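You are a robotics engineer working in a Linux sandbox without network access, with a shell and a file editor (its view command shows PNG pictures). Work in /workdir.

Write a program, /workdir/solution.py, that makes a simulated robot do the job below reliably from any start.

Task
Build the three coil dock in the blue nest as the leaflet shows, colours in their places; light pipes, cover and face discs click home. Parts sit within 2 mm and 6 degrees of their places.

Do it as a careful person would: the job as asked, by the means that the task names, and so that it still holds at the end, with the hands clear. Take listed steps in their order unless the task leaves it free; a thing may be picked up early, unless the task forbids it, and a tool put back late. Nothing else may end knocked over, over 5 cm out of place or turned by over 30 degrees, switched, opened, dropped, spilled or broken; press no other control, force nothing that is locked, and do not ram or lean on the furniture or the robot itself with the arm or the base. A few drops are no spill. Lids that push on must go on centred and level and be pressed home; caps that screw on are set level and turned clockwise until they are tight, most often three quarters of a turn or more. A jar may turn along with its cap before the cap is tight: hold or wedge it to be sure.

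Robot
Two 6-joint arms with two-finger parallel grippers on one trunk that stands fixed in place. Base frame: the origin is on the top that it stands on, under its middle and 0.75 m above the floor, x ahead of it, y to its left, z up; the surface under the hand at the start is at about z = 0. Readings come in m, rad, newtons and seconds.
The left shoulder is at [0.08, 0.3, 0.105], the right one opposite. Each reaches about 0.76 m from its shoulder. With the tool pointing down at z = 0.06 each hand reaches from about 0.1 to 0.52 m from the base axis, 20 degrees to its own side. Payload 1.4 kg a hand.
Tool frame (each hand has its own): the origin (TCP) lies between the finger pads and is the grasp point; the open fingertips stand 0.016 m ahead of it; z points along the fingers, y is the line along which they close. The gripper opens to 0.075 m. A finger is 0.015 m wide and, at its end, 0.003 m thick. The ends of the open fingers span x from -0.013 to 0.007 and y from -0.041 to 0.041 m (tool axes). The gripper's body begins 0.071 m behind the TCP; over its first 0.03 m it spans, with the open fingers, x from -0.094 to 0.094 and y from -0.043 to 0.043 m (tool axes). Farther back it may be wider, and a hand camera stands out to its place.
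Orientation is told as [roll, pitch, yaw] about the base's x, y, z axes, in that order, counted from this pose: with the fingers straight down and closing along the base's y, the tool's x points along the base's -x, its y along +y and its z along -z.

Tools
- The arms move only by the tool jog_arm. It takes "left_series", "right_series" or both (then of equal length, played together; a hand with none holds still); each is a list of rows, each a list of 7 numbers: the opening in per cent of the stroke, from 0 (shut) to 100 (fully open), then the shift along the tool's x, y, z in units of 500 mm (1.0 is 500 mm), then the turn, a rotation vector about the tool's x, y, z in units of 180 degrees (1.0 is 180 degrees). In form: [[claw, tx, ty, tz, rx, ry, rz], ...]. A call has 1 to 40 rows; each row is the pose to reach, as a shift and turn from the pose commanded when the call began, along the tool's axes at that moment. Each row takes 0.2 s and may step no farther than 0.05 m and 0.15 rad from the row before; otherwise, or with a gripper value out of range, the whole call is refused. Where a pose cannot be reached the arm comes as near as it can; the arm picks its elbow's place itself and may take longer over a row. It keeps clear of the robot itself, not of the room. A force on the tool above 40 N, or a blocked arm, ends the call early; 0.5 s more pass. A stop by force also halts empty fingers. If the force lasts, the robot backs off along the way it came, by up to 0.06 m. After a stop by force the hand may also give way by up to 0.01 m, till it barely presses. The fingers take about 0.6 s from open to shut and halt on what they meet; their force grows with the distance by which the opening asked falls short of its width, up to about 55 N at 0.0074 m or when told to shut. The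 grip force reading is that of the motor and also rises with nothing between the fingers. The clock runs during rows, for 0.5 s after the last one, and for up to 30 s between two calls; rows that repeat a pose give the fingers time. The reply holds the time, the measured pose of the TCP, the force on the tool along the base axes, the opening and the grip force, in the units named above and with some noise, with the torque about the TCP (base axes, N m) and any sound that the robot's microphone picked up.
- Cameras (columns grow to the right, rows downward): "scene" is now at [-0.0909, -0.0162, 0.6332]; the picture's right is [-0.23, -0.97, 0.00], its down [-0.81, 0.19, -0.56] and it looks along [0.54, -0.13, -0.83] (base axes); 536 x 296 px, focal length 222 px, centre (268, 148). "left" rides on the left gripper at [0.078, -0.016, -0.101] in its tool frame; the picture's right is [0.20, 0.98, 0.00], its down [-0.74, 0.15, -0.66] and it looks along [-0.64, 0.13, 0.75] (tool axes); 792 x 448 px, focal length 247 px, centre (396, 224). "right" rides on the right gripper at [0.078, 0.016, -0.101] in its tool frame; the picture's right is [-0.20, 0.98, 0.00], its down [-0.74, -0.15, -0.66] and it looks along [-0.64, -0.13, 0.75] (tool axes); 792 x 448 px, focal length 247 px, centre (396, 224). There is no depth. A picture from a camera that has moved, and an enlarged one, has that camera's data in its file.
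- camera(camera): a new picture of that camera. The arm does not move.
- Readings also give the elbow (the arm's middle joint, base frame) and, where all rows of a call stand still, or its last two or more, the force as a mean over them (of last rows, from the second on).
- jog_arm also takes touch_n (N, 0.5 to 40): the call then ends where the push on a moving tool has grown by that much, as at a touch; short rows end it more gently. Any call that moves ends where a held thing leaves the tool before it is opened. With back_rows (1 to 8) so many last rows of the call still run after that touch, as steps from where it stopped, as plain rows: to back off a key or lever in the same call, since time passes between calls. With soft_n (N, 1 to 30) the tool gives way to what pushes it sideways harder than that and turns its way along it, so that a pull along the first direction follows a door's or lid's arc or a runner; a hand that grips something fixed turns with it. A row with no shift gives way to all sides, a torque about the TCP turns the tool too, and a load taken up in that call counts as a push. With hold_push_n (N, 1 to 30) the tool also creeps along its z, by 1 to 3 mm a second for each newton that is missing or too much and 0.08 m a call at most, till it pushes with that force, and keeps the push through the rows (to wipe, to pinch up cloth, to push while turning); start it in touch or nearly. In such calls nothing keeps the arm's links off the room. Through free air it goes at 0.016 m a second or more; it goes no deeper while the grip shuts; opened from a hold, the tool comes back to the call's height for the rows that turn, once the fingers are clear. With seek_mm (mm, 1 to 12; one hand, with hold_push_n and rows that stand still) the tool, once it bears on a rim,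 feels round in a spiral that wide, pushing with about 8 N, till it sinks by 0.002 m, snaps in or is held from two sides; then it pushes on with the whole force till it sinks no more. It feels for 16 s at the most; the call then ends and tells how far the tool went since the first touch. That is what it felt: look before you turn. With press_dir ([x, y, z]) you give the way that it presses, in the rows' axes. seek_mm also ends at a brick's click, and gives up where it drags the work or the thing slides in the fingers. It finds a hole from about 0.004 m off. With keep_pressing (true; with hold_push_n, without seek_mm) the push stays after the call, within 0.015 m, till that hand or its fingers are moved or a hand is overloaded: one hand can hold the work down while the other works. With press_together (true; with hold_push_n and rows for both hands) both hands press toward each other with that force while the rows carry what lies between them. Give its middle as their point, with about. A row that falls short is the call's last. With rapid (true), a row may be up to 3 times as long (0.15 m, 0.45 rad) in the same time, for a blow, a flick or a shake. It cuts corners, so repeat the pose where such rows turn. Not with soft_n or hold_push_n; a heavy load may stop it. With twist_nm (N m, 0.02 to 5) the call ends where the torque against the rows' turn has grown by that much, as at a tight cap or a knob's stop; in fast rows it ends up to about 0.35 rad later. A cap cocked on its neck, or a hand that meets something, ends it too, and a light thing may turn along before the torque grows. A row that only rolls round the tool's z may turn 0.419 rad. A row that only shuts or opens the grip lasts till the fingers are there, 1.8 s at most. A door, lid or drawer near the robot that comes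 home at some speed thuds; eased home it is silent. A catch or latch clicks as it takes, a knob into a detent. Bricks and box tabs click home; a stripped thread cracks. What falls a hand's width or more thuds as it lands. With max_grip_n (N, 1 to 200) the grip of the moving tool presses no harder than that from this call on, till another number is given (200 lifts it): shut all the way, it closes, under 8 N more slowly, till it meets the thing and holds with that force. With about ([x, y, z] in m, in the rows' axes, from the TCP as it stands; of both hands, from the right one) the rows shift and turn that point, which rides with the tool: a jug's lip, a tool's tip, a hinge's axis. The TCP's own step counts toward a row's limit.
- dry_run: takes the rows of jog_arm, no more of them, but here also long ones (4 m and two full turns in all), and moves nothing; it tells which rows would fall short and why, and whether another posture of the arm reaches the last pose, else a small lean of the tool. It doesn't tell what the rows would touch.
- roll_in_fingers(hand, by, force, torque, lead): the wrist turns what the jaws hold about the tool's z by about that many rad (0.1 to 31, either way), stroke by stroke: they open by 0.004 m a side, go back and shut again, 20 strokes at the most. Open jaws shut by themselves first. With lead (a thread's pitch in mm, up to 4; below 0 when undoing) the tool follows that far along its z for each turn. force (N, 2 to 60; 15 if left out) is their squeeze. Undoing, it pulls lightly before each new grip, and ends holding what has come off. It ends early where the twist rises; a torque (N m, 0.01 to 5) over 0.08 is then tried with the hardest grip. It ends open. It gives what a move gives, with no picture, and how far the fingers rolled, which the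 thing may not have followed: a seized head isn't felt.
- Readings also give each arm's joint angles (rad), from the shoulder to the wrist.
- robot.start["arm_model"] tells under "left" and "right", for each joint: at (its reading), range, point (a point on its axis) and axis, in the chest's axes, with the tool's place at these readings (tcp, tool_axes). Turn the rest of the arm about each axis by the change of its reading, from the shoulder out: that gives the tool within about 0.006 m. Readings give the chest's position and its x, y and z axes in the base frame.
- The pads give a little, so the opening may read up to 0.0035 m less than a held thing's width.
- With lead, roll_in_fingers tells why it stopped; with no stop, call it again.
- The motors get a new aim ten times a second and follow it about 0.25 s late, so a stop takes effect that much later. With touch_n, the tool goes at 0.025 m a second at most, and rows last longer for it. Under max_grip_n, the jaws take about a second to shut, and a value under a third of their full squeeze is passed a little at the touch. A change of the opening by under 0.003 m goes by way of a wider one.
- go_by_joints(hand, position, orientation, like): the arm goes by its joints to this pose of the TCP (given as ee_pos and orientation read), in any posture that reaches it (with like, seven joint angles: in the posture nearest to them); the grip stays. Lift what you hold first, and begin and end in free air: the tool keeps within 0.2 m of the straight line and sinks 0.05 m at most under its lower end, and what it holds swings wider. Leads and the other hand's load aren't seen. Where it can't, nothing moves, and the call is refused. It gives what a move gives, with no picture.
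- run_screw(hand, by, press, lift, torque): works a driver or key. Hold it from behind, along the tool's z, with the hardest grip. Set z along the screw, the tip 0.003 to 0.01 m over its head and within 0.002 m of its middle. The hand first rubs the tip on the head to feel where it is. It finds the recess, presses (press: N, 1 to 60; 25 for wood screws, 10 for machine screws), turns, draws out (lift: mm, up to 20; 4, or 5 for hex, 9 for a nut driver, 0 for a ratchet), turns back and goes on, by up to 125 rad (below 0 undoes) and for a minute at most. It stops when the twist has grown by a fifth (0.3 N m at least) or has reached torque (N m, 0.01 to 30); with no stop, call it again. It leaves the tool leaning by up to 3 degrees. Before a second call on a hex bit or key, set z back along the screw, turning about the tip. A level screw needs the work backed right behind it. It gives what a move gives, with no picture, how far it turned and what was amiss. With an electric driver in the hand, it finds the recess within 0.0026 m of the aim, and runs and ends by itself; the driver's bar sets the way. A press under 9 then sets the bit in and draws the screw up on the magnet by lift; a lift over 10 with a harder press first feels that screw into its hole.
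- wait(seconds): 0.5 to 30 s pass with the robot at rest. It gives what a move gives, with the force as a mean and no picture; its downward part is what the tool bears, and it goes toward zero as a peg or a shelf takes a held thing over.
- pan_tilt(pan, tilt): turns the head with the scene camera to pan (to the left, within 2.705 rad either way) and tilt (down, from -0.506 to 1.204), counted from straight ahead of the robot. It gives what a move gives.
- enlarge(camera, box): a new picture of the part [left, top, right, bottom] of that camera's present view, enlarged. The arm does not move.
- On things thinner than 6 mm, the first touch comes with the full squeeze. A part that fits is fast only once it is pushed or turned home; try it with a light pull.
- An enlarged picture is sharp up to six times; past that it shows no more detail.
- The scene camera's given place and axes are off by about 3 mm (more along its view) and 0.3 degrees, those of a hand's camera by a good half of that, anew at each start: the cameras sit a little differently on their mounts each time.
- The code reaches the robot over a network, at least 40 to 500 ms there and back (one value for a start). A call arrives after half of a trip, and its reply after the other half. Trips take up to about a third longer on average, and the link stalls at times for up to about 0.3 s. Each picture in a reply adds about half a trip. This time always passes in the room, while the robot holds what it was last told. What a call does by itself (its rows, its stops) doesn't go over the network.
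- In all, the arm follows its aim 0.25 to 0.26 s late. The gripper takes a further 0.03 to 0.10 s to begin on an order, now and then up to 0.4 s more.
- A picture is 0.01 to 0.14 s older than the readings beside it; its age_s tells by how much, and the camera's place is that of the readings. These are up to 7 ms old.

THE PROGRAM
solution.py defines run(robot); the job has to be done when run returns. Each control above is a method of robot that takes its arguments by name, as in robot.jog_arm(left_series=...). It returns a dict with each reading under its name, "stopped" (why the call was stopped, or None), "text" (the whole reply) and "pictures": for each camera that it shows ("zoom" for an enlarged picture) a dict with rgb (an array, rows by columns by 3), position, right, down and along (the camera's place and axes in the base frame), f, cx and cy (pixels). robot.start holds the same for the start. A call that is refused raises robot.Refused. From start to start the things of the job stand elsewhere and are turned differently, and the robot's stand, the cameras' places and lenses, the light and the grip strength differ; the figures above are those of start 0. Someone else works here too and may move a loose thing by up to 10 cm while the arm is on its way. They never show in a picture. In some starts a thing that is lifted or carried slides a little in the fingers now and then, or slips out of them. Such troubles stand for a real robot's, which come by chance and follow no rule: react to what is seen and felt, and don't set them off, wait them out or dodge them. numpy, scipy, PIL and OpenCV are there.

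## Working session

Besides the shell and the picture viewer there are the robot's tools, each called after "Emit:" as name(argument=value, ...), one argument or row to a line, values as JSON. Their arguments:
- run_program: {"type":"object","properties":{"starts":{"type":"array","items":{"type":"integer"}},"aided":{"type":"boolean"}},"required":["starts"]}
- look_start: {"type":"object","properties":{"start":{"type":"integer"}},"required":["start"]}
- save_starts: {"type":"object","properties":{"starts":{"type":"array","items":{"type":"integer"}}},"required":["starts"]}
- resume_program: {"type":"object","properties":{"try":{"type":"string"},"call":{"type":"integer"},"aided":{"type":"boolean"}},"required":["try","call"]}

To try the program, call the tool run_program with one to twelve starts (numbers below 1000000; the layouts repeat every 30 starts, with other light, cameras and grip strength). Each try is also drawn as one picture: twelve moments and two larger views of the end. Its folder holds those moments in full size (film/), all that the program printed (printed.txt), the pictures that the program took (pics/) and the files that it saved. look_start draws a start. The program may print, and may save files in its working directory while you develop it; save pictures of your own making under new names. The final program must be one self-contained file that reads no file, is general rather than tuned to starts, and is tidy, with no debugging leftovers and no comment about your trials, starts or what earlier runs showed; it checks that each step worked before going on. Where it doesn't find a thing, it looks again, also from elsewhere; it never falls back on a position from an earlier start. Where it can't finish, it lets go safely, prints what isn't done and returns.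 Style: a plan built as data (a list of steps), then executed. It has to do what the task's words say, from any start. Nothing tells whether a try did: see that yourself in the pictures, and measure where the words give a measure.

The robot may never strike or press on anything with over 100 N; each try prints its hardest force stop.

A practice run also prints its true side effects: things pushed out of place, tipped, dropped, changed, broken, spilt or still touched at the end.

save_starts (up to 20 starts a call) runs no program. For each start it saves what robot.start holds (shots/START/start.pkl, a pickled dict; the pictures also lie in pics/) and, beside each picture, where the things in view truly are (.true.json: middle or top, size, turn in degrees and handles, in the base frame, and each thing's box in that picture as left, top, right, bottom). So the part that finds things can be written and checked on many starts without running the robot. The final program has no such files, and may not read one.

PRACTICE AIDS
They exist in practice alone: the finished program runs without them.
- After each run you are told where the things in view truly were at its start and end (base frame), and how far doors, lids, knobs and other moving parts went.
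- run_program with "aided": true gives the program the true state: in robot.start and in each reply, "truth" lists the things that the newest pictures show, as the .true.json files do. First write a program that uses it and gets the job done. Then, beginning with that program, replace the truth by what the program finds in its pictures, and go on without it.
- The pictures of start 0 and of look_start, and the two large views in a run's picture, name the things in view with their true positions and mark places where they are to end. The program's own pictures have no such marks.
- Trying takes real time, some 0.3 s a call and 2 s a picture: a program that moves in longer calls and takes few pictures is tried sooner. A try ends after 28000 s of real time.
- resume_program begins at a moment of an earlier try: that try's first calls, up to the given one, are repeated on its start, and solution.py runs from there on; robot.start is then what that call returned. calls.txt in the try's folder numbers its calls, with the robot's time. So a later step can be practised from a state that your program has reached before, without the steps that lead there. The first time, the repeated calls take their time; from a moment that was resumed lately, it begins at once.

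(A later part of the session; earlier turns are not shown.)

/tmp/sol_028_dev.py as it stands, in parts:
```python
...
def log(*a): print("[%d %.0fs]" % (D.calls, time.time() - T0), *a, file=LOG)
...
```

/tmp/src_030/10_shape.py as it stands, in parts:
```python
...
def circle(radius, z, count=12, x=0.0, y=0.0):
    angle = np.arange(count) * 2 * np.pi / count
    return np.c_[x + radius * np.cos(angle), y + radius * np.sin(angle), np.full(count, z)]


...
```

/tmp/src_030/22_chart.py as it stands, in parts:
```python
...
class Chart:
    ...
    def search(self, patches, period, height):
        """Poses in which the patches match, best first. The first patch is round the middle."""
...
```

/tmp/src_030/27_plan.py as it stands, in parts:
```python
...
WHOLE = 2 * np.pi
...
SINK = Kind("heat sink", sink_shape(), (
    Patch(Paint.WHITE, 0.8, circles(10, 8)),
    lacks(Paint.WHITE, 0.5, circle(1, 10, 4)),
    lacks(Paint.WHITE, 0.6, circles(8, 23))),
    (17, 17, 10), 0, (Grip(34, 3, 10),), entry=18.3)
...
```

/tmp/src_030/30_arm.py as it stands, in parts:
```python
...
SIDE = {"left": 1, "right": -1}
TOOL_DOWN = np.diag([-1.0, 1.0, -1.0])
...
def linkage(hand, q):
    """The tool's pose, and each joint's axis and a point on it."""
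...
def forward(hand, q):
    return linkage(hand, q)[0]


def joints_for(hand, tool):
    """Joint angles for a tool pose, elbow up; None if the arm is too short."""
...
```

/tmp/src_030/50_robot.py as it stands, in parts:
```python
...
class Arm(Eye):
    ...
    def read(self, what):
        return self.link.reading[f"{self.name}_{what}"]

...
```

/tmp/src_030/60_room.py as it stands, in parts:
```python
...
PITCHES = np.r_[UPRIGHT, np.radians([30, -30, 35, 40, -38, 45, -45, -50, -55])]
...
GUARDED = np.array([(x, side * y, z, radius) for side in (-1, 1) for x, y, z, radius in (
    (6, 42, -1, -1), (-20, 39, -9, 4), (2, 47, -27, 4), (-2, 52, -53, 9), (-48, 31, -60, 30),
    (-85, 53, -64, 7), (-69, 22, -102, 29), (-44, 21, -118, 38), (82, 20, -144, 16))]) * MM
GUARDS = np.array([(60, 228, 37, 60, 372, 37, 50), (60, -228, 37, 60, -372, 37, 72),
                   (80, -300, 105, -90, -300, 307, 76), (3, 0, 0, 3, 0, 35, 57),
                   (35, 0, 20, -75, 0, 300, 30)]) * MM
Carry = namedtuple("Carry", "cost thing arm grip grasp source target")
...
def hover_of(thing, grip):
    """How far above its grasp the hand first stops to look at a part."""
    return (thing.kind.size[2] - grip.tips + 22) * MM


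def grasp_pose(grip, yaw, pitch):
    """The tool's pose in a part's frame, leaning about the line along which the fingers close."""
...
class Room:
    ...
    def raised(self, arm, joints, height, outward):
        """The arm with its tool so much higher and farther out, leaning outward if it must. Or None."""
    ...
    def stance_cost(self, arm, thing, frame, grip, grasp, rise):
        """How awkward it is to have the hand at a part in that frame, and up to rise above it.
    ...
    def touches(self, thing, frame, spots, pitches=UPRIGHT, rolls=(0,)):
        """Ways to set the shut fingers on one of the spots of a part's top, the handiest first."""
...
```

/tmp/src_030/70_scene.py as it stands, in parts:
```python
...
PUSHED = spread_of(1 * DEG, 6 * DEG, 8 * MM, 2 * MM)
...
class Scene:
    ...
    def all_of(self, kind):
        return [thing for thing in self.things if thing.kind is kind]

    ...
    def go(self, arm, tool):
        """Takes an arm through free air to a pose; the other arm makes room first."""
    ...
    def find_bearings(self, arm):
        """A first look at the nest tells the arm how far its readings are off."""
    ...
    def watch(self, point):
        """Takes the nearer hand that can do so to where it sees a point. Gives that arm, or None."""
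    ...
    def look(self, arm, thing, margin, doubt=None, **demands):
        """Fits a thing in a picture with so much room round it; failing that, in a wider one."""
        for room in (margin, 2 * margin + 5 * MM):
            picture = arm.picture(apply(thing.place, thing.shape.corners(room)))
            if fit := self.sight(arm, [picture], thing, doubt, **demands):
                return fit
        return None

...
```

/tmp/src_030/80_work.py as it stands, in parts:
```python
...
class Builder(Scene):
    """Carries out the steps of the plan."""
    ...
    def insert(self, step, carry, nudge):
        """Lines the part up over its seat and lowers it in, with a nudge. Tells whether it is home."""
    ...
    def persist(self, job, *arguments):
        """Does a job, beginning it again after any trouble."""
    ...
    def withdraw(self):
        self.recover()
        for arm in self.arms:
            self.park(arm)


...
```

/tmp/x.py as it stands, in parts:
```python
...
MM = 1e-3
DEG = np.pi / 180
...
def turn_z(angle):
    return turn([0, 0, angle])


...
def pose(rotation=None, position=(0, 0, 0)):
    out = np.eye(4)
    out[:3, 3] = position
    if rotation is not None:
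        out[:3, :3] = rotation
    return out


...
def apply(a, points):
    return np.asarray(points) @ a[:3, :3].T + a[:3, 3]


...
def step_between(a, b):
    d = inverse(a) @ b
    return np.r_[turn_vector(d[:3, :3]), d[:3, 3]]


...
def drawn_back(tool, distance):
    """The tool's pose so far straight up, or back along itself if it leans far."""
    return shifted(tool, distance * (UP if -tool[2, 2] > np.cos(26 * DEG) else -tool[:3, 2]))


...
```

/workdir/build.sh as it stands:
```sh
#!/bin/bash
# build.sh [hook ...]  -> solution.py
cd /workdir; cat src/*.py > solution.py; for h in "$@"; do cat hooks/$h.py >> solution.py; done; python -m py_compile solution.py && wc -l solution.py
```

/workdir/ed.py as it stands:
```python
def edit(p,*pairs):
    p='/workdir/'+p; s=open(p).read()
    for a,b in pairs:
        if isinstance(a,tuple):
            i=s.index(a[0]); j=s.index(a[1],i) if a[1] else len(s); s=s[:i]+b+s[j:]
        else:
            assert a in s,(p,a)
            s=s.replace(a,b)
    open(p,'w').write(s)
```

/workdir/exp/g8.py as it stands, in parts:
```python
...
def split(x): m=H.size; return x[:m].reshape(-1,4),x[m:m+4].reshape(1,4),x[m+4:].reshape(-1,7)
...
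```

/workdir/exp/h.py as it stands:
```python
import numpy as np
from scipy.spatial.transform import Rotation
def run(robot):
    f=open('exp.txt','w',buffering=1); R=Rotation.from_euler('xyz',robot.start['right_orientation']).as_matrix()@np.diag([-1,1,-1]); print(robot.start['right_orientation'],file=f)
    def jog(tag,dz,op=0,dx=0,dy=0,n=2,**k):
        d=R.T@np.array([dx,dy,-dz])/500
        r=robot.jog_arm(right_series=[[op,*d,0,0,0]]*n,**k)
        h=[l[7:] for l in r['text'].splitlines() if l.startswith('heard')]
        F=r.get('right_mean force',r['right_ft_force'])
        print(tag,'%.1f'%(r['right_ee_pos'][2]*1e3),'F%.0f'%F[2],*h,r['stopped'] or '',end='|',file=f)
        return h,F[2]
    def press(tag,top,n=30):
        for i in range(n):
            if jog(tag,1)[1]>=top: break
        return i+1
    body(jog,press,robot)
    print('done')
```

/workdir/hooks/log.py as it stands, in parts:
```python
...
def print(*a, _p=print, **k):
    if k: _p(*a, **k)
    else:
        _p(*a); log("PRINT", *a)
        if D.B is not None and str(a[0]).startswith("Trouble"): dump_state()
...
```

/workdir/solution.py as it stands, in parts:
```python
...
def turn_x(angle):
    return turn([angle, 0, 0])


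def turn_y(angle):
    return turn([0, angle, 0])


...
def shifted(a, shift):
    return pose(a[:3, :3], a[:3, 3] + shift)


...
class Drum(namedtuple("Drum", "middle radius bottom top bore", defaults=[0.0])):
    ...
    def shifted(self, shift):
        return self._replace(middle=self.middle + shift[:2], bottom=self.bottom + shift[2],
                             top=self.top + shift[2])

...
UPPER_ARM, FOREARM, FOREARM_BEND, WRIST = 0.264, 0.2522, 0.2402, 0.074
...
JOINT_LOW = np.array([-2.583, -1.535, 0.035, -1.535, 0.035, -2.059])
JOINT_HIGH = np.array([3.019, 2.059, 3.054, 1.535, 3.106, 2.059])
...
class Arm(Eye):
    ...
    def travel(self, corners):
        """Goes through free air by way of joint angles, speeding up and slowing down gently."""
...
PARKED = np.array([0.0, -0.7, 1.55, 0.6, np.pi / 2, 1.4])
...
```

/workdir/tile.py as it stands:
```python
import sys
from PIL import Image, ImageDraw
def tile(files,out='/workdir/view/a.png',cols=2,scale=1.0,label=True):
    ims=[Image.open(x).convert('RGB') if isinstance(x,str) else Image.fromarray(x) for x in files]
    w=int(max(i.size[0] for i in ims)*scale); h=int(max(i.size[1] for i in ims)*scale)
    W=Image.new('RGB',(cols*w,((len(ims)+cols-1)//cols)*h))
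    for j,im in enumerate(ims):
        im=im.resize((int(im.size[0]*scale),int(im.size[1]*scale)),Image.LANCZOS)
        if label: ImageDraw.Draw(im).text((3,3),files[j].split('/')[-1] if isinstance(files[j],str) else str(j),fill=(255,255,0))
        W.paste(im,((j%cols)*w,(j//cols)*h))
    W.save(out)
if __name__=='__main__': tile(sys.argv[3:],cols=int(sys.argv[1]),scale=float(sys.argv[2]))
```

```bash
cd /workdir && cat > /tmp/g14.py <<'E'
exec(open('/workdir/exp/g3.py').read().split("if __name__")[0])
print(why)
exec(open('/workdir/dev.py').read())
def G(h,t,balls=GUARDED):
    j=joints_for(h,t); tool,_,points=linkage(h,j)
    rods = np.vstack([GUARDS * SIDE[h] ** np.array([0, 1, 0, 0, 1, 0, 0]), np.r_[points[1], points[2], 54 * MM]])
    offsets, spans = apply(tool, balls[:, :3])[:, None] - rods[:, :3], rods[:, 3:6] - rods[:, :3]
    shares = ((offsets * spans).sum(2) / (spans ** 2).sum(1)).clip(0, 1)
    g=(np.linalg.norm(offsets - shares[..., None] * spans, axis=2) - rods[:, 6] - balls[:, 3:])*1e3
    b,r=np.unravel_index(g.argmin(),g.shape); return g.min(),b,r,shares[b,r]
for h,op,t,t0,sh,sr,w in hit:
    if t[1,3]*SIDE[h]<-.08: print(h,w[-18:],t0[:3,3],np.round(G(h,t0),1))
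E
python /tmp/g14.py | head -60; grep -rh "other arm" runs/0[23]*/log.txt | cut -c1-220 | head
```

```text
Counter({"the arm would meet the robot's body": 1469, 'every row is in reach': 287, "the arm would meet the robot's body lead": 284, 'joint 6 at its end (1 is at the shoulder) lead': 76, 'the arm would meet the other arm': 44, 'the arm would meet the other arm lead': 13, 'joint 4 at its end (1 is at the shoulder) lead': 6})
right meet the other arm [0.125 0.144 0.044] [-16.7   5.    2.    0. ]
left meet the other arm [ 0.136 -0.162  0.014] [-6.4  3.   1.   0. ]
right t the robot's body [0.08  0.134 0.026] [-24.5  11.    1.    0. ]
right t the robot's body [0.087 0.174 0.028] [-23.6  10.    1.    0. ]
right meet the other arm [0.126 0.177 0.086] [-2.9  9.   1.   0. ]
right meet the other arm [0.059 0.143 0.072] [-19.8   5.    2.    0.1]
right meet the other arm [0.066 0.204 0.114] [-35.1  14.    2.    0.5]
right t the robot's body [0.086 0.143 0.039] [-24.8  11.    1.    0. ]
right meet the other arm [0.192 0.167 0.015] [-10.7   5.    1.    0. ]
left meet the other arm [ 0.132 -0.182  0.103] [7.3 0.  1.  0. ]
right meet the other arm [0.098 0.178 0.075] [-14.1  14.    2.    0.3]
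right t the robot's body [0.044 0.137 0.05 ] [-22.3  10.    1.    0. ]
right meet the other arm [0.128 0.18  0.089] [-6.7 14.   2.   0.2]
right meet the other arm [0.086 0.218 0.017] [-25.8   9.    1.    0.2]
left meet the other arm [ 0.155 -0.139  0.056] [-0.4 14.   2.   0. ]
right meet the other arm [0.107 0.14  0.014] [-23.3  12.    1.    0. ]
left meet the other arm [ 0.133 -0.173  0.039] [-21.7   1.    1.    0. ]
left t the robot's body [ 0.106 -0.12   0.023] [-25.6  13.    1.    0. ]
right meet the other arm [0.169 0.135 0.041] [12.4 13.   1.   0. ]
right meet the other arm [0.125 0.19  0.112] [-4.8 12.   2.   0.2]
left t the robot's body [ 0.095 -0.192  0.042] [-19.4   0.    1.    0. ]
left t the robot's body [ 0.102 -0.157  0.072] [-16.7   0.    1.    0. ]
left t the robot's body [ 0.098 -0.136  0.025] [-20.2   2.    1.    0. ]
right meet the other arm [0.153 0.151 0.057] [-10.2   5.    2.    0. ]
right meet the other arm [0.083 0.128 0.051] [-12.  13.   1.   0.]
right meet the other arm [0.14  0.14  0.071] [ 4.4 14.   2.   0. ]
right meet the other arm [0.093 0.209 0.141] [-15.1  13.    2.    0.4]
left meet the other arm [ 0.123 -0.17   0.067] [-10.9  14.    2.    0.1]
right t the robot's body [0.127 0.14  0.024] [-30.7   4.    1.    0. ]
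right meet the other arm [0.195 0.188 0.03 ] [12.3 17.   2.   0. ]
right meet the other arm [0.117 0.185 0.042] [-22.3  17.    2.    0.3]
right t the robot's body [0.092 0.144 0.044] [-20.2   9.    1.    0. ]
right meet the other arm [0.157 0.152 0.037] [-11.4   5.    2.    0. ]
right t the robot's body [0.067 0.143 0.068] [-17.6  10.    1.    0. ]
right meet the other arm [0.129 0.126 0.012] [-15.8  13.    1.    0. ]
right meet the other arm [0.174 0.208 0.053] [-5.  14.   2.   0.1]
right meet the other arm [0.143 0.14  0.064] [15.1 13.   1.   0. ]
right meet the other arm [0.204 0.166 0.018] [2.9 5.  2.  0. ]
left meet the other arm [ 0.167 -0.207  0.12 ] [17.9  1.   2.   0. ]
left meet the other arm [ 0.075 -0.135  0.031] [-24.4  13.    1.    0. ]
left meet the other arm [ 0.11  -0.123  0.048] [-9.5  4.   1.   0. ]
right meet the other arm [0.138 0.18  0.08 ] [-5.8  9.   1.   0. ]
left meet the other arm [ 0.182 -0.144  0.013] [-8.7  5.   1.   0. ]
right t the robot's body [0.089 0.161 0.054] [-22.1   9.    1.    0. ]
right meet the other arm [0.061 0.198 0.096] [-16.8  11.    2.    0. ]
right meet the other arm [0.137 0.134 0.059] [-0.7  5.   2.   0. ]
right t the robot's body [0.086 0.143 0.015] [-24.3  11.    1.    0. ]
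left t the robot's body [ 0.091 -0.153  0.066] [-22.4  10.    1.    0. ]
left meet the other arm [ 0.097 -0.204  0.094] [-32.1   5.    2.    0.3]
right meet the other arm [0.17  0.181 0.018] [-8.  17.   2.   0.1]
right meet the other arm [0.127 0.169 0.111] [ 6.3 14.   2.   0.3]
left meet the other arm [ 0.072 -0.169  0.099] [-19.    5.    2.    0.2]
right t the robot's body [0.095 0.178 0.021] [-26.5  13.    1.    0. ]
right meet the other arm [0.138 0.166 0.021] [-20.1   4.    1.    0. ]
right meet the other arm [0.102 0.178 0.058] [-18.9   9.    1.    0. ]
right t the robot's body [0.035 0.161 0.076] [-21.7   0.    1.    0. ]
right t the robot's body [0.124 0.085 0.014] [ 0.5 14.   3.   1. ]
right meet the other arm [0.07  0.203 0.115] [-39.5  14.    2.    0.4]
right meet the other arm [0.11  0.137 0.039] [-16.9   4.    1.    0. ]
[100 333s]   !! jog_arm None ['left hand out of reach, approached as far as the arm can: row 2 (row 2: the arm would meet the other arm; short by 0.005 m and 0.0 rad)']
[102 335s]   !! jog_arm None ['left hand out of reach, approached as far as the arm can: row 1 (row 1: the arm would meet the other arm; short by 0.007 m and 0.0 rad)']
[103 336s]   !! jog_arm None ['left hand out of reach, approached as far as the arm can: row 1 (row 1: the arm would meet the other arm; short by 0.007 m and 0.0 rad)']
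[104 337s]   !! jog_arm None ['left hand out of reach, approached as far as the arm can: row 1 (row 1: the arm would meet the other arm; short by 0.006 m and 0.0 rad)']
[111 349s]   !! jog_arm None ['left hand out of reach, approached as far as the arm can: row 2 (row 2: the arm would meet the other arm; short by 0.004 m and 0.0 rad)']
[113 351s]   !! jog_arm None ['left hand out of reach, approached as far as the arm can: row 1 (row 1: the arm would meet the other arm; short by 0.007 m and 0.0 rad)']
[114 352s]   !! jog_arm None ['left hand out of reach, approached as far as the arm can: row 1 (row 1: the arm would meet the other arm; short by 0.007 m and 0.0 rad)']
[115 353s]   !! jog_arm None ['left hand out of reach, approached as far as the arm can: row 1 (row 1: the arm would meet the other arm; short by 0.007 m and 0.0 rad)']
[120 367s]   !! jog_arm None ['left hand out of reach, approached as far as the arm can: row 6 (row 6: the arm would meet the other arm; short by 0.003 m and 0.0 rad)']
[122 371s]   !! jog_arm None ['left hand out of reach, approached as far as the arm can: row 1 (row 1: the arm would meet the other arm; short by 0.004 m and 0.0 rad)']
```

```bash
cd /workdir && python - <<'E'
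import pickle,re
P=pickle.load(open('runs/031_start1/probe.pkl','rb'))
seen=0
for h,op,t,r in P:
    m=re.search(r'\(row (\d+)',r)
    if m and int(m[1])<8 and seen<4: print(len(t),r[:900],'\n'); seen+=1
print([r for h,op,t,r in P if 'every row' in r][0][:600])
print([r for h,op,t,r in P if '(row 3' in r][0][:900])
E
```

```text
36 right hand would fall short: row 7, 8, 9, 10, 11, 12, 13, 14, 15, 16, 17, 18, 19, 20, 21, 22, 23, 24, 25, 26, 27, 28, 29, 30, 31, 32, 33, 34, 35, 36 (row 7: the arm would meet the robot's body; short by 0.004 m and 0.017 rad; another posture of the arm reaches the last pose) 

36 left hand would fall short: row 7, 8, 9, 10, 11, 12, 13, 14, 15, 16, 17, 18, 19, 20, 21, 22, 32, 33, 34, 35, 36 (row 7: the arm would meet the robot's body; short by 0.005 m and 0.017 rad; no clear posture reaches the last pose from here; it does with the tool turned by [-0.227, -0.07, -0.087] rad about the base axes) 

36 left hand would fall short: row 6, 7, 8, 9, 10, 11, 12, 13, 14, 15, 16, 17, 18, 19, 20, 21, 22, 23, 24, 25, 26, 27, 28, 29, 30, 31, 32, 33, 34, 35, 36 (row 6: the arm would meet the robot's body; short by 0.013 m and 0.052 rad; no clear posture reaches the last pose from here; it does with the tool turned by [0.244, 0.087, 0.052] rad about the base axes) 

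36 left hand would fall short: row 6, 7, 8, 9, 10, 11, 12, 13, 14, 15, 16, 17, 18, 19, 20, 21, 22, 23, 24, 25, 26, 27, 28, 29, 30, 31, 32, 33, 34, 35, 36 (row 6: the arm would meet the robot's body; short by 0.057 m and 0.384 rad; no clear posture reaches the last pose from here; it does with the tool turned by [0.244, 0.0, 0.07] rad about the base axes) 

every row is in reach
right hand would fall short: row 32, 33, 34, 35, 36 (row 32: the arm would meet the robot's body; short by 0.006 m and 0.0 rad; no clear posture reaches the last pose from here; it does with the tool turned by [-0.192, 0.157, -0.052] rad about the base axes)
```

```bash
cd /workdir && cat > hooks/probe23.py <<'E'

def _run(robot):
    import re
    global guard_gap
    B = Builder(robot); B.persist(B.prepare); R = B.room
    th = min(B.all_of(SINK), key=lambda t: t.pose[0, 3]); real = guard_gap; out = []
    for arm in B.arms: B.find_bearings(arm)
    a = B.watch(th.pose[:3, 3]); B.look(a, th, 15 * MM, PUSHED); log("sink", th.pose[:3, 3])
    guard_gap = lambda arm, j: real(arm, j) + 25 * MM
    cands = [("drag", c) for c in R.touches(th, th.pose, np.vstack([np.zeros(3), circle(0.6 * MM, 0, 4) * th.kind.size]), PITCHES, (0, 20, -20))]
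    for pitch, arm, yaw in itertools.product(PITCHES, B.arms, np.arange(0, WHOLE, 5 * DEG)):
        g = th.kind.grips[0]; grasp = grasp_pose(g, yaw, pitch); c = R.stance_cost(arm, th, th.pose, g, grasp, hover_of(th, g))
        if c < np.inf: cands.append(("take", Carry(c, th, arm, g, grasp, th.pose, th.pose)))
    guard_gap = real
    log(Counter((k, c.arm.name) for k, c in cands))
    for arm in B.arms:
        mine = [(k, c) for k, c in cands if c.arm is arm]
        if not mine: continue
        B.go(arm, pose(turn_z(-SIDE[arm.name] * 1.2) @ TOOL_DOWN, (0.17, -0.14, 0.13)))
        def gap(c): return min(real(arm, joints_for(arm.name, drawn_back(c.source @ c.grasp, h))) for h in (0, .025))
        for what in ("take", "drag"):
          for k, c in sorted([m for m in mine if m[0] == what], key=lambda kc: -gap(kc[1]))[:110]:
            tool = c.source @ c.grasp; js = [joints_for(arm.name, drawn_back(tool, h)) for h in (0.03, 0.02, 0.01, 0)]
            up = R.raised(arm, js[0], 0.04, 0.03)
            if up is None: up = js[0]
            path = list(np.linspace(arm.joints, up, 10)[1:]) + js
            steps = [step_between(arm.aim, forward(arm.name, j - arm.errors[0])) for j in path]
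            rows = [[50, *(s[3:] / .5), *(s[:3] / np.pi)] for s in steps]
            r = robot.dry_run(**{arm.name + "_series": np.array(rows).tolist()})["text"]
            out.append((k, arm.name, c.cost, tool, c.grasp, gap(c), r))
    pickle.dump(out, open("probe.pkl", "wb")); B.withdraw(); print("done", len(out))
E
./build.sh log probe23
```

```text
2472 solution.py
```

Emit:
run_program(
  starts=[23],
)

```text
start 23: the program ran to its end; ended at 133 s after 43 calls; force stops 0; side effects: none; picture: runs/032_start23/film.png
truly, at the start (base frame, m): dock floor middle [0.195, 0.355, 0.03], turned -90.0 degrees; green circuit board middle [0.285, 0.355, 0.018], turned -90.0 degrees; small fan middle [0.361, -0.259, 0.007], turned 116.0 degrees; finned heat sink middle [0.038, -0.173, 0.005], turned 120.0 degrees; ferrite disc middle [0.187, -0.205, 0.016], turned -90.0 degrees; blue rimmed coil middle [0.263, -0.28, 0.017], turned -90.0 degrees; finned heat sink middle [0.121, -0.111, 0.005], turned -50.0 degrees; ferrite disc middle [0.187, -0.28, 0.016], turned -90.0 degrees; yellow rimmed coil middle [0.263, -0.355, 0.017], turned -90.0 degrees; finned heat sink middle [0.311, -0.465, 0.005], turned 60.0 degrees; ferrite disc middle [0.187, -0.355, 0.016], turned -90.0 degrees; red rimmed coil middle [0.263, -0.205, 0.017], turned -90.0 degrees; light pipe middle [0.333, 0.316, 0.012], turned 0.0 degrees; white dock cover middle [0.384, 0.289, 0.017], turned -90.0 degrees; black face disc middle [0.138, -0.433, 0.005], turned 38.0 degrees; grey face disc middle [0.448, -0.477, 0.005], turned 24.0 degrees
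truly, at the end (base frame, m): dock floor middle [0.195, 0.355, 0.03], turned -90.0 degrees; green circuit board middle [0.285, 0.355, 0.018], turned -90.0 degrees; small fan middle [0.361, -0.259, 0.007], turned 116.0 degrees; finned heat sink middle [0.038, -0.173, 0.005], turned 120.0 degrees; ferrite disc middle [0.187, -0.205, 0.016], turned -90.0 degrees; blue rimmed coil middle [0.263, -0.28, 0.017], turned -90.0 degrees; finned heat sink middle [0.121, -0.111, 0.005], turned -50.0 degrees; ferrite disc middle [0.187, -0.28, 0.016], turned -90.0 degrees; yellow rimmed coil middle [0.263, -0.355, 0.017], turned -90.0 degrees; finned heat sink middle [0.311, -0.465, 0.005], turned 60.0 degrees; ferrite disc middle [0.187, -0.355, 0.016], turned -90.0 degrees; red rimmed coil middle [0.263, -0.205, 0.017], turned -90.0 degrees; light pipe middle [0.333, 0.316, 0.012], turned 0.0 degrees; light pipe middle [0.136, -0.067, 0.012], turned 95.0 degrees; light pipe middle [0.164, 0.079, 0.012], turned -69.0 degrees; white dock cover middle [0.384, 0.289, 0.017], turned -90.0 degrees
CRASH
```

```bash
cd /workdir && tail -22 runs/032_start23/log.txt | cut -c1-200
```

```text
[33 80s]   see#23 left nest  OK 0.90 n=262 r(-0.9 -3.4 -0.4) t(20.3 -5.4 3.6) cpu 0.3
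[35 91s]   move left n=41  at [291.6 256.7 537.1] err [-2.3  0.1  1.9] dq [ 5 -4 -4  0  7 -5] F [ 0. -0. -1.] w 74.8
[37 103s]   move right n=44  at [224.3  -9.  144.2] err [-0.6  0.8 -0.1] dq [ 1  4 -5  4 -5 -4] F [-0. -0. -2.] w 74.9
[38 105s]   see#24 right nest  OK 0.91 n=234 r(-2.2 -3.1 -2.5) t(21.2 -0.3 -14.3) cpu 0.2
[40 124s]   move right n=69  at [ -84.6 -218.6  117.1] err [-0.3 -0.2 -0.9] dq [ 6 -2  4 -4  5  7] F [0. 0. 0.] w 74.9
[41 126s]   see#25 right heat sink  OK 0.29 0.96 n=156 r(-1.4 0.5 -0.6) t(20.0 -13.5 8.1) cpu 0.4
[41 126s] sink [ 0.06 -0.18  0.  ]
[41 143s] Counter({('drag', 'right'): 292, ('take', 'right'): 38, ('drag', 'left'): 35, ('take', 'left'): 6})
[43 172s]   move right n=78  at [ 293.5 -258.6  535.9] err [-0.4 -1.9  0.7] dq [-15  -3   3  -6  -9  -1] F [-0.  0. -1.] w 74.9
[43 172s] Traceback (most recent call last):
  File "solution.py", line 2439, in run
    try: _run(robot)
         ~~~~^^^^^^^
  File "solution.py", line 2460, in _run
    B.go(arm, pose(turn_z(-SIDE[arm.name] * 1.2) @ TOOL_DOWN, (0.17, -0.14, 0.13)))
    ~~~~^^^^^^^^^^^^^^^^^^^^^^^^^^^^^^^^^^^^^^^^^^^^^^^^^^^^^^^^^^^^^^^^^^^^^^^^^^^
  File "solution.py", line 1683, in go
    raise Trouble(f"the {arm.name} arm has no free way")
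<run_path>.Trouble: the left arm has no free way

[43 172s] PRINT CRASH
[43 172s] END cpu 41
```

```bash
cd /workdir && python - <<'E'
import sys; sys.path.insert(0,'/workdir')
from ed import edit
edit('hooks/probe23.py',('''        B.go(arm, pose(turn_z(-SIDE[arm.name] * 1.2) @ TOOL_DOWN, (0.17, -0.14, 0.13)))
''','''        B.go(arm, pose(turn_z(-SIDE[arm.name] * 1.0) @ TOOL_DOWN, (0.2, -0.06, 0.1)))
'''))
E
./build.sh log probe23
```

```text
2472 solution.py
```

Emit:
run_program(
  starts=[23],
)

```text
start 23: the program ran to its end; ended at 215 s after 234 calls; force stops 0; side effects: none; picture: runs/033_start23/film.png
truly, at the start (base frame, m): dock floor middle [0.195, 0.355, 0.03], turned -90.0 degrees; green circuit board middle [0.285, 0.355, 0.018], turned -90.0 degrees; small fan middle [0.361, -0.259, 0.007], turned 116.0 degrees; finned heat sink middle [0.038, -0.173, 0.005], turned 120.0 degrees; ferrite disc middle [0.187, -0.205, 0.016], turned -90.0 degrees; blue rimmed coil middle [0.263, -0.28, 0.017], turned -90.0 degrees; finned heat sink middle [0.121, -0.111, 0.005], turned -50.0 degrees; ferrite disc middle [0.187, -0.28, 0.016], turned -90.0 degrees; yellow rimmed coil middle [0.263, -0.355, 0.017], turned -90.0 degrees; finned heat sink middle [0.311, -0.465, 0.005], turned 60.0 degrees; ferrite disc middle [0.187, -0.355, 0.016], turned -90.0 degrees; red rimmed coil middle [0.263, -0.205, 0.017], turned -90.0 degrees; light pipe middle [0.333, 0.316, 0.012], turned 0.0 degrees; white dock cover middle [0.384, 0.289, 0.017], turned -90.0 degrees; black face disc middle [0.138, -0.433, 0.005], turned 38.0 degrees; grey face disc middle [0.448, -0.477, 0.005], turned 24.0 degrees
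truly, at the end (base frame, m): dock floor middle [0.195, 0.355, 0.03], turned -90.0 degrees; green circuit board middle [0.285, 0.355, 0.018], turned -90.0 degrees; small fan middle [0.361, -0.259, 0.007], turned 116.0 degrees; finned heat sink middle [0.038, -0.173, 0.005], turned 120.0 degrees; ferrite disc middle [0.187, -0.205, 0.016], turned -90.0 degrees; blue rimmed coil middle [0.263, -0.28, 0.017], turned -90.0 degrees; finned heat sink middle [0.121, -0.111, 0.005], turned -50.0 degrees; ferrite disc middle [0.187, -0.28, 0.016], turned -90.0 degrees; yellow rimmed coil middle [0.263, -0.355, 0.017], turned -90.0 degrees; finned heat sink middle [0.311, -0.465, 0.005], turned 60.0 degrees; ferrite disc middle [0.187, -0.355, 0.016], turned -90.0 degrees; red rimmed coil middle [0.263, -0.205, 0.017], turned -90.0 degrees; light pipe middle [0.333, 0.316, 0.012], turned 0.0 degrees; light pipe middle [0.136, -0.067, 0.012], turned 95.0 degrees; light pipe middle [0.164, 0.079, 0.012], turned -69.0 degrees; white dock cover middle [0.384, 0.289, 0.017], turned -90.0 degrees
done 180
```

```bash
cd /workdir && grep "sink \[\|Counter" runs/033_start23/log.txt; python - <<'E'
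import pickle,re,numpy as np
np.set_printoptions(precision=2,suppress=True)
from collections import Counter
P=pickle.load(open('runs/033_start23/probe.pkl','rb'))
C=Counter()
for k,h,cost,tool,grasp,gap,r in P:
    m=re.search(r'\(row (\d+): ([^;]*);',r); row=int(m[1]) if m else 99
    C[k,h,row]+=1
    if row>=13 or k=='take' and row>11: print(k,h,'%.1f'%cost,(grasp[:3,3]*1e3).round(),tool[:3,2],tool[:3,0],round(gap*1e3),row)
print(sorted(C.items()))
E
```

```text
[20 50s]   try scene heat sink [ 0.12 -0.12] yaw 0 0.96
[20 50s]   try scene heat sink [0.23 0.3 ] yaw 0 0.65
[30 77s]   try scene heat sink [ 0.31 -0.47] yaw 0 0.95
[30 77s]   try scene heat sink [ 0.04 -0.17] yaw 0 0.96
[41 133s] sink [ 0.06 -0.19  0.  ]
[41 152s] Counter({('drag', 'right'): 274, ('take', 'right'): 35, ('drag', 'left'): 29, ('take', 'left'): 6})
take left 1.6 [-4.  6. 19.] [ 0.32 -0.56 -0.76] [-0.41  0.64 -0.65] -21 99
take left 1.8 [-5.  6. 19.] [ 0.37 -0.53 -0.76] [-0.46  0.61 -0.64] -23 99
drag left 7.3 [-13.   8.  25.] [ 0.3  -0.63 -0.72] [-0.65  0.42 -0.64] -14 99
drag left 6.4 [-12.   7.  26.] [ 0.25 -0.6  -0.76] [-0.69  0.45 -0.57] -17 99
drag left 7.1 [-3. 18. 25.] [ 0.3  -0.63 -0.72] [-0.65  0.42 -0.64] -19 13
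drag left 5.5 [ 4. 14. 26.] [-0.17 -0.48 -0.86] [-0.42  0.83 -0.38] -19 99
drag left 6.2 [-11.   7.  26.] [ 0.19 -0.56 -0.81] [-0.73  0.47 -0.5 ] -20 99
drag left 6.5 [-5. 15. 26.] [ 0.41 -0.49 -0.77] [-0.52  0.57 -0.64] -21 99
drag left 6.8 [-1. 17. 26.] [ 0.25 -0.6  -0.76] [-0.69  0.45 -0.57] -22 13
drag left 4.8 [-3.  8. 25.] [ 0.3  -0.63 -0.72] [-0.65  0.42 -0.64] -22 13
drag left 3.8 [ 1.  7. 26.] [ 0.04 -0.59 -0.81] [-0.58  0.64 -0.5 ] -22 13
drag left 8.1 [14.  9. 25.] [-0.22 -0.73 -0.65] [-0.15  0.68 -0.72] -22 13
drag left 6.8 [-14.   6.  26.] [ 0.27 -0.59 -0.76] [-0.35  0.68 -0.65] -23 99
drag left 5.9 [-7.  5. 26.] [-0.04 -0.5  -0.86] [-0.62  0.69 -0.37] -23 99
drag left 7.0 [-13.   7.  26.] [ 0.39 -0.51 -0.77] [-0.79  0.25 -0.56] -23 13
drag left 6.6 [13.  6. 26.] [-0.11 -0.59 -0.8 ] [-0.39  0.77 -0.51] -24 13
drag left 7.6 [14.  7. 25.] [-0.23 -0.67 -0.71] [-0.16  0.74 -0.65] -24 13
drag left 6.0 [ 3. 15. 26.] [-0.04 -0.5  -0.86] [-0.62  0.69 -0.37] -24 13
drag left 6.6 [-9.  7. 26.] [ 0.04 -0.59 -0.81] [-0.58  0.64 -0.5 ] -24 99
drag left 6.1 [-9.  6. 26.] [ 0.09 -0.49 -0.87] [-0.78  0.51 -0.37] -25 13
drag right 5.0 [ 6.  8. 28.] [-0.28 -0.43 -0.86] [ 0.19 -0.9   0.39] 5 99
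drag right 3.4 [ 6.  0. 29.] [-0.26 -0.54 -0.8 ] [ 0.18 -0.84  0.51] 3 13
drag right 6.0 [16. -1. 29.] [-0.39 -0.46 -0.8 ] [-0.05 -0.86  0.51] 3 99
drag right 4.6 [ 7.  6. 28.] [-0.3  -0.32 -0.9 ] [ 0.19 -0.94  0.27] 1 99
drag right 6.0 [ 6.  9. 29.] [-0.39 -0.46 -0.8 ] [-0.05 -0.86  0.51] 0 99
drag right 5.1 [ 6.  7. 28.] [-0.38 -0.34 -0.86] [-0.05 -0.92  0.39] -1 99
[(('drag', 'left', 8), 2), (('drag', 'left', 9), 4), (('drag', 'left', 10), 1), (('drag', 'left', 12), 4), (('drag', 'left', 13), 10), (('drag', 'left', 99), 8), (('drag', 'right', 5), 5), (('drag', 'right', 6), 1), (('drag', 'right', 7), 1), (('drag', 'right', 8), 9), (('drag', 'right', 9), 2), (('drag', 'right', 10), 37), (('drag', 'right', 11), 42), (('drag', 'right', 12), 7), (('drag', 'right', 13), 1), (('drag', 'right', 99), 5), (('take', 'left', 8), 1), (('take', 'left', 9), 3), (('take', 'left', 99), 2), (('take', 'right', 8), 2), (('take', 'right', 9), 3), (('take', 'right', 10), 30)]
```

```bash
cd /workdir && cat > exp/g15.py <<'E'
exec(open('/workdir/exp/g3.py').read().split("if __name__")[0])
exec(open('/workdir/dev.py').read())
from scipy.optimize import least_squares
M=np.diag([1,-1,1,1.])
mir=lambda h,t: t if h=='left' else M@t@M
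H=np.array([mir(h,t0) for h,op,t,t0,sh,sr,w in hit if 'other' in w])
F=np.array([mir(h,t) for h,op,t in free if t[1,3]*SIDE[h]<-.06 and t[0,3]<.25]); print(len(H),len(F))
el=linkage('right',np.array([0,.433,1.27,1.43,1.57,0]))[2][2]*1e3
def seg(T,a,b):
    p=np.einsum('nij,kj->nki',T[:,:3,:3],GUARDED[:,:3]*1e3)+T[:,None,:3,3]*1e3
    a,b=np.array(a,float),np.array(b,float); d=b-a; s=np.clip((p-a)@d/(d@d),0,1)
    return (np.linalg.norm(p-a-s[...,None]*d,axis=-1)-GUARDED[:,3]*1e3).min(1)
def g(x,T): return np.c_[seg(T,(x[0],-300+x[1],x[2]),(x[3],-300+x[4],x[5]))-x[6],seg(T,(80,-300,105),el)-x[7]]
x0=np.array([60,0,60,80,0,105,80,76.])
f=lambda x: np.r_[g(x,H).min(1)-3,np.minimum(g(x,F).min(1),0)*.5,.05*(x-x0)]
x=least_squares(f,x0,loss='soft_l1',f_scale=3).x; print(x.round())
e=g(x,H); print(np.sort(e.min(1)).round(),e.argmin(1)); print(np.sort(g(x,F).min(1))[:30].round())
for t,v in zip(H,e.min(1)):
    if v>12: print(v.round(),t[:3,3],t[:3,2],t[:3,0],linkage('left',joints_for('left',t))[2][3:5])
E
python exp/g15.py
```

```text
44 1711
[  0.  12.  86. 150.  -8. 111.  63.  42.]
[-13.  -5.  -5.  -4.  -2.  -2.  -1.  -1.  -0.   0.   1.   1.   1.   1.   2.   2.   2.   3.   3.   3.   3.   4.   4.   4.   4.   4.   4.   4.   5.   5.   6.   6.   6.   7.   7.   8.  11.  11.  12.
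  13.  13.  14.  19.  22.] [0 0 0 0 1 0 1 0 1 0 0 0 0 0 1 0 0 0 1 1 1 0 0 0 0 0 0 1 0 0 1 0 0 0 0 1 1 1 0 0 1 0 1 0]
[-13. -12.  -9.  -7.  -5.  -5.  -5.  -4.  -4.  -3.  -2.  -2.  -1.  -1.  -1.  -0.   0.   0.   0.   0.   1.   1.   1.   1.   1.   2.   2.   2.   2.   2.]
12.0 [ 0.126 -0.177  0.086] [ 0.321 -0.114 -0.94 ] [-0.886  0.316 -0.34 ] [[ 0.111 -0.16   0.33 ]
 [ 0.112 -0.171  0.257]]
19.0 [ 0.128 -0.18   0.089] [-0.021 -0.332 -0.943] [ 0.059  0.941 -0.333] [[ 0.125 -0.142  0.33 ]
 [ 0.129 -0.166  0.26 ]]
14.0 [ 0.129 -0.126  0.012] [ 0.  0. -1.] [0.524 0.852 0.   ] [[ 0.106 -0.164  0.252]
 [ 0.106 -0.164  0.178]]
13.0 [ 0.143 -0.14   0.064] [-0.038 -0.101 -0.994] [ 0.35   0.931 -0.108] [[ 0.133 -0.157  0.308]
 [ 0.134 -0.164  0.235]]
13.0 [ 0.11  -0.123  0.048] [ 0.  0. -1.] [-0.152  0.988  0.   ] [[ 0.117 -0.167  0.289]
 [ 0.117 -0.167  0.215]]
22.0 [ 0.127 -0.169  0.111] [ 0.052 -0.307 -0.95 ] [-0.158  0.937 -0.311] [[ 0.123 -0.136  0.353]
 [ 0.126 -0.159  0.283]]
```

```bash
cd /workdir && cat > exp/g16.py <<'E'

def run(robot):
    import time,re,pickle,os
    seed=int(os.getcwd().split('start')[-1]); rng=np.random.default_rng(seed); out=[]
    B=Builder(robot); arm,other=B.arms[::1 if seed%2 else -1]; h=arm.name; s=SIDE[h]
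    other.travel([B.room.raised(other,other.joints,.1,0),PARKED])
    def T(p,yaw,pitch,roll): return pose(turn_z(yaw)@turn_y(-pitch)@turn_x(roll)@TOOL_DOWN,p)
    def ok(h,t):
        q=joints_for(h,t)
        if q is None or q[2]<FOREARM_BEND+.2 or (np.minimum(q-JOINT_LOW,JOINT_HIGH-q)<.03).any(): return None
        return q
    t0=time.time(); aim=arm.aim; q0=joints_for(h,aim)
    def own(j):
        tool,_,points=linkage(h,j)
        rods = np.vstack([GUARDS * SIDE[h] ** np.array([0, 1, 0, 0, 1, 0, 0]), np.r_[points[1], points[2], 54 * MM]])
        offsets, spans = apply(tool, GUARDED[:, :3])[:, None] - rods[:, :3], rods[:, 3:6] - rods[:, :3]
        shares = ((offsets * spans).sum(2) / (spans ** 2).sum(1)).clip(0, 1)
        G=(np.linalg.norm(offsets - shares[..., None] * spans, axis=2) - rods[:, 6] - GUARDED[:, 3:]).min(0)
        return G[[1,2]].min(),G[[0,3,4,5]].min()
    while time.time()-t0<240:
        p=np.array([rng.uniform(0.02,.2),-s*rng.uniform(.12,.3),rng.uniform(.01,.09)])
        end=T(p,-s*1.5+rng.uniform(-2,2),rng.uniform(-.8,.8),rng.choice([0,0,rng.uniform(-.4,.4)])); q=ok(h,end)
        if q is None: continue
        a,b=own(q)
        if not(-.04<a<-.03 and b>.008): continue
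        qq=[joints_for(h,shifted(end,np.eye(3)[k]*1e-3)) for k in range(3)]
        if any(x is None for x in qq): continue
        d=np.array([own(x)[0]-a for x in qq]); d/=np.linalg.norm(d)
        tools=[shifted(end,r*d) for r in np.arange(.075,-.012,-.003)]
        qs=[ok(h,t) for t in tools]
        if any(x is None or own(x)[1]<.006 for x in qs[:25]): continue
        tools=tools[:next((i for i,x in enumerate(qs) if x is None),len(qs))]
        up=B.room.raised(arm,qs[0],.06,0)
        if up is None: continue
        lead=[forward(h,q0+k*(up-q0)) for k in np.linspace(0,1,8)[1:]]
        tools=lead+tools
        rows=[[50,*(x[3:]/.5),*(x[:3]/np.pi)] for x in (step_between(aim,t) for t in tools)]
        try: r=robot.dry_run(**{h+'_series':np.array(rows).tolist()})['text']
        except robot.Refused as e: r='REFUSED %s'%e
        out.append((h,50,np.array(tools),r))
    pickle.dump(out,open('probe.pkl','wb'))
    print('done',len(out),other.motors)
E
cat src/*.py exp/g16.py > solution.py
```

```text
(no output)
```

Emit:
run_program(
  starts=[1,2],
)

```text
start 1: the program ran to its end; ended at 88 s after 336 calls; force stops 0; side effects: none; picture: runs/034_start1/film.png
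truly, at the start (base frame, m): dock floor middle [0.162, 0.488, 0.019], turned 148.0 degrees; green circuit board middle [0.335, 0.455, 0.018], turned -90.0 degrees; small fan middle [0.389, -0.289, 0.007], turned 170.0 degrees; finned heat sink middle [0.602, -0.262, 0.005], turned -120.0 degrees; ferrite disc middle [0.237, -0.105, 0.016], turned -90.0 degrees; blue rimmed coil middle [0.313, -0.18, 0.017], turned -90.0 degrees; finned heat sink middle [0.135, 0.025, 0.005], turned 3.0 degrees; ferrite disc middle [0.237, -0.18, 0.016], turned -90.0 degrees; yellow rimmed coil middle [0.313, -0.255, 0.017], turned -90.0 degrees; finned heat sink middle [0.169, 0.143, 0.005], turned 150.0 degrees; ferrite disc middle [0.237, -0.255, 0.016], turned -90.0 degrees; red rimmed coil middle [0.313, -0.105, 0.017], turned -90.0 degrees; light pipe middle [0.47, 0.151, 0.012], turned -180.0 degrees; white dock cover middle [0.56, 0.552, 0.017], turned 178.0 degrees; black face disc middle [0.545, -0.141, 0.005], turned -83.0 degrees; grey face disc middle [0.463, 0.274, 0.005], turned 112.0 degrees
truly, at the end (base frame, m): dock floor middle [0.162, 0.488, 0.019], turned 148.0 degrees; green circuit board middle [0.335, 0.455, 0.018], turned -90.0 degrees; small fan middle [0.389, -0.289, 0.007], turned 170.0 degrees; finned heat sink middle [0.602, -0.262, 0.005], turned -120.0 degrees; ferrite disc middle [0.237, -0.105, 0.016], turned -90.0 degrees; blue rimmed coil middle [0.313, -0.18, 0.017], turned -90.0 degrees; finned heat sink middle [0.135, 0.025, 0.005], turned 3.0 degrees; ferrite disc middle [0.237, -0.18, 0.016], turned -90.0 degrees; yellow rimmed coil middle [0.313, -0.255, 0.017], turned -90.0 degrees; finned heat sink middle [0.169, 0.143, 0.005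], turned 150.0 degrees; ferrite disc middle [0.237, -0.255, 0.016], turned -90.0 degrees; red rimmed coil middle [0.313, -0.105, 0.017], turned -90.0 degrees; light pipe middle [0.47, 0.151, 0.012], turned -180.0 degrees; white dock cover middle [0.56, 0.552, 0.017], turned 178.0 degrees; black face disc middle [0.545, -0.141, 0.005], turned -83.0 degrees; grey face disc middle [0.463, 0.274, 0.005], turned 112.0 degrees
done 333 [ 0.00815707 -0.71836905  1.55340474  0.6034345   1.58942068  1.39882207]

start 2: the program ran to its end; ended at 96 s after 283 calls; force stops 0; side effects: none; picture: runs/034_start2/film.png
truly, at the start (base frame, m): dock floor middle [0.189, 0.357, 0.027], turned 73.0 degrees; green circuit board middle [0.316, 0.407, 0.018], turned -91.0 degrees; small fan middle [0.518, -0.355, 0.007], turned -173.0 degrees; finned heat sink middle [0.522, -0.214, 0.005], turned -32.0 degrees; ferrite disc middle [0.237, -0.155, 0.016], turned -90.0 degrees; blue rimmed coil middle [0.313, -0.23, 0.017], turned -90.0 degrees; finned heat sink middle [0.471, 0.048, 0.005], turned 113.0 degrees; ferrite disc middle [0.237, -0.23, 0.016], turned -90.0 degrees; yellow rimmed coil middle [0.313, -0.305, 0.017], turned -90.0 degrees; finned heat sink middle [0.39, 0.108, 0.005], turned 7.0 degrees; ferrite disc middle [0.237, -0.305, 0.016], turned -90.0 degrees; red rimmed coil middle [0.313, -0.155, 0.017], turned -90.0 degrees; white dock cover middle [0.5, 0.494, 0.017], turned -91.0 degrees; black face disc middle [0.432, -0.08, 0.005], turned 21.0 degrees; grey face disc middle [0.151, -0.203, 0.005], turned 32.0 degrees; pink face disc middle [0.408, -0.462, 0.005], turned 160.0 degrees
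truly, at the end (base frame, m): dock floor middle [0.189, 0.357, 0.027], turned 73.0 degrees; green circuit board middle [0.316, 0.407, 0.018], turned -91.0 degrees; small fan middle [0.518, -0.355, 0.007], turned -173.0 degrees; finned heat sink middle [0.522, -0.214, 0.005], turned -32.0 degrees; ferrite disc middle [0.237, -0.155, 0.016], turned -90.0 degrees; blue rimmed coil middle [0.313, -0.23, 0.017], turned -90.0 degrees; finned heat sink middle [0.471, 0.048, 0.005], turned 113.0 degrees; ferrite disc middle [0.237, -0.23, 0.016], turned -90.0 degrees; yellow rimmed coil middle [0.313, -0.305, 0.017], turned -90.0 degrees; finned heat sink middle [0.39, 0.108, 0.005], turned 7.0 degrees; ferrite disc middle [0.237, -0.305, 0.016], turned -90.0 degrees; red rimmed coil middle [0.313, -0.155, 0.017], turned -90.0 degrees; white dock cover middle [0.5, 0.494, 0.017], turned -91.0 degrees; black face disc middle [0.432, -0.08, 0.005], turned 21.0 degrees; grey face disc middle [0.151, -0.203, 0.005], turned 32.0 degrees; pink face disc middle [0.408, -0.462, 0.005], turned 160.0 degrees
done 280 [-0.02876379 -0.71971628  1.55781144  0.59835414  1.55077575  1.40597912]
```

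```bash
cd /workdir && cat > exp/g17.py <<'E'
exec(open('/workdir/dev.py').read())
from scipy.optimize import least_squares
P=[p for f in sorted(glob.glob('/workdir/runs/034_start*/probe.pkl')) for p in pickle.load(open(f,'rb'))]
M=np.diag([1,-1,1,1.]); mir=lambda h,t: t if h=='left' else M@t@M
H=[];K=[];F=[];why=Counter()
for h,op,tools,r in P:
    m=re.search(r'\(row (\d+): ([^;]*); short by ([\d.]+) m and ([\d.]+)',r)
    if m:
        n=int(m[1])-1; why[m[2][:45]+(' lead' if n<9 else '')]+=1
        if 'meet' in m[2] and n>=9: H.append(mir(h,tools[n-1])); K.append('other' in m[2])
    else: why[r[:30]]+=1; F.append(mir(h,tools[-1]))
print(why); H,K=np.array(H),np.array(K)
def seg(T,a,b):
    p=np.einsum('nij,kj->nki',T[:,:3,:3],GUARDED[:,:3]*1e3)+T[:,None,:3,3]*1e3
    a,b=np.array(a,float),np.array(b,float); d=b-a; s=np.clip((p-a)@d/(d@d),0,1)
    return (np.linalg.norm(p-a-s[...,None]*d,axis=-1)-GUARDED[:,3]*1e3).min(1)
def g(x,T): return np.c_[seg(T,(60,-228,37),(60,-372,37))-x[0],seg(T,x[1:4],x[4:7])-x[7],seg(T,(80,-300,105),(-90,-300,307))-x[8]]
pc=lambda e:np.percentile(e,[0,5,25,50,75,95,100]).round()
x0=np.array([72,60,-300,50,80,-300,105,1,76.]); e=g(x0,H).min(1); print(pc(e[K]),pc(e[~K]))
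x0=np.array([50,60,-300,50,80,-300,105,70,70.])
f=lambda x: np.r_[g(x,H).min(1)-1.5,.1*(x-x0)]
x=least_squares(f,x0,loss='soft_l1',f_scale=3).x; print(x.round())
e=g(x,H); print(pc(e.min(1)[K]),pc(e.min(1)[~K]),Counter(zip(K.tolist(),e.argmin(1).tolist())))
for r in (50,52,54):
  for c in (70,74,78):
    e=g(np.array([r,60,-300,50,80,-300,105,1,c]),H).min(1); print(r,c,pc(e[K]),pc(e[~K]))
E
python exp/g17.py
```

```text
Counter({"the arm would meet the robot's body": 334, 'the arm would meet the other arm': 199, 'joint 4 at its end (1 is at the shoulder) lead': 53, 'the arm would meet the other arm lead': 9, "the arm would meet the robot's body lead": 8, 'joint 6 at its end (1 is at the shoulder) lead': 6, 'every row is in reach': 3, 'joint 4, 6 at its end (1 is at the shoulder) lead': 1})
[-37. -33. -26. -23. -20. -15.  -9.] [-40. -32. -25. -23. -19. -11.  -5.]
[  47.   88. -323.   74.   71. -296.  103.   56.   47.]
[-12.  -5.  -1.   1.   3.   7.  17.] [-16.  -8.  -1.   1.   5.  13.  19.] Counter({(False, 0): 294, (True, 1): 138, (False, 1): 31, (True, 2): 31, (True, 0): 30, (False, 2): 9})
50 70 [-29. -26. -19. -16. -12.  -6.  11.] [-28. -18. -10.  -4.   0.  10.  14.]
50 74 [-33. -30. -23. -20. -16.  -9.   7.] [-32. -22. -14.  -5.  -1.   8.  14.]
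50 78 [-37. -34. -27. -24. -20. -13.   7.] [-36. -26. -17.  -7.  -2.   6.  14.]
52 70 [-29. -26. -19. -16. -12.  -6.  11.] [-28. -19. -11.  -5.  -2.   8.  12.]
52 74 [-33. -30. -23. -20. -16. -10.   7.] [-32. -22. -14.  -7.  -2.   8.  12.]
52 78 [-37. -34. -27. -24. -20. -13.   5.] [-36. -26. -17.  -8.  -3.   5.  12.]
54 70 [-29. -26. -19. -16. -13.  -7.   9.] [-28. -19. -12.  -7.  -4.   6.  12.]
54 74 [-33. -30. -23. -20. -16. -10.   7.] [-32. -22. -14.  -8.  -4.   6.  10.]
54 78 [-37. -34. -27. -24. -20. -13.   3.] [-36. -26. -18.  -9.  -5.   4.  10.]
```

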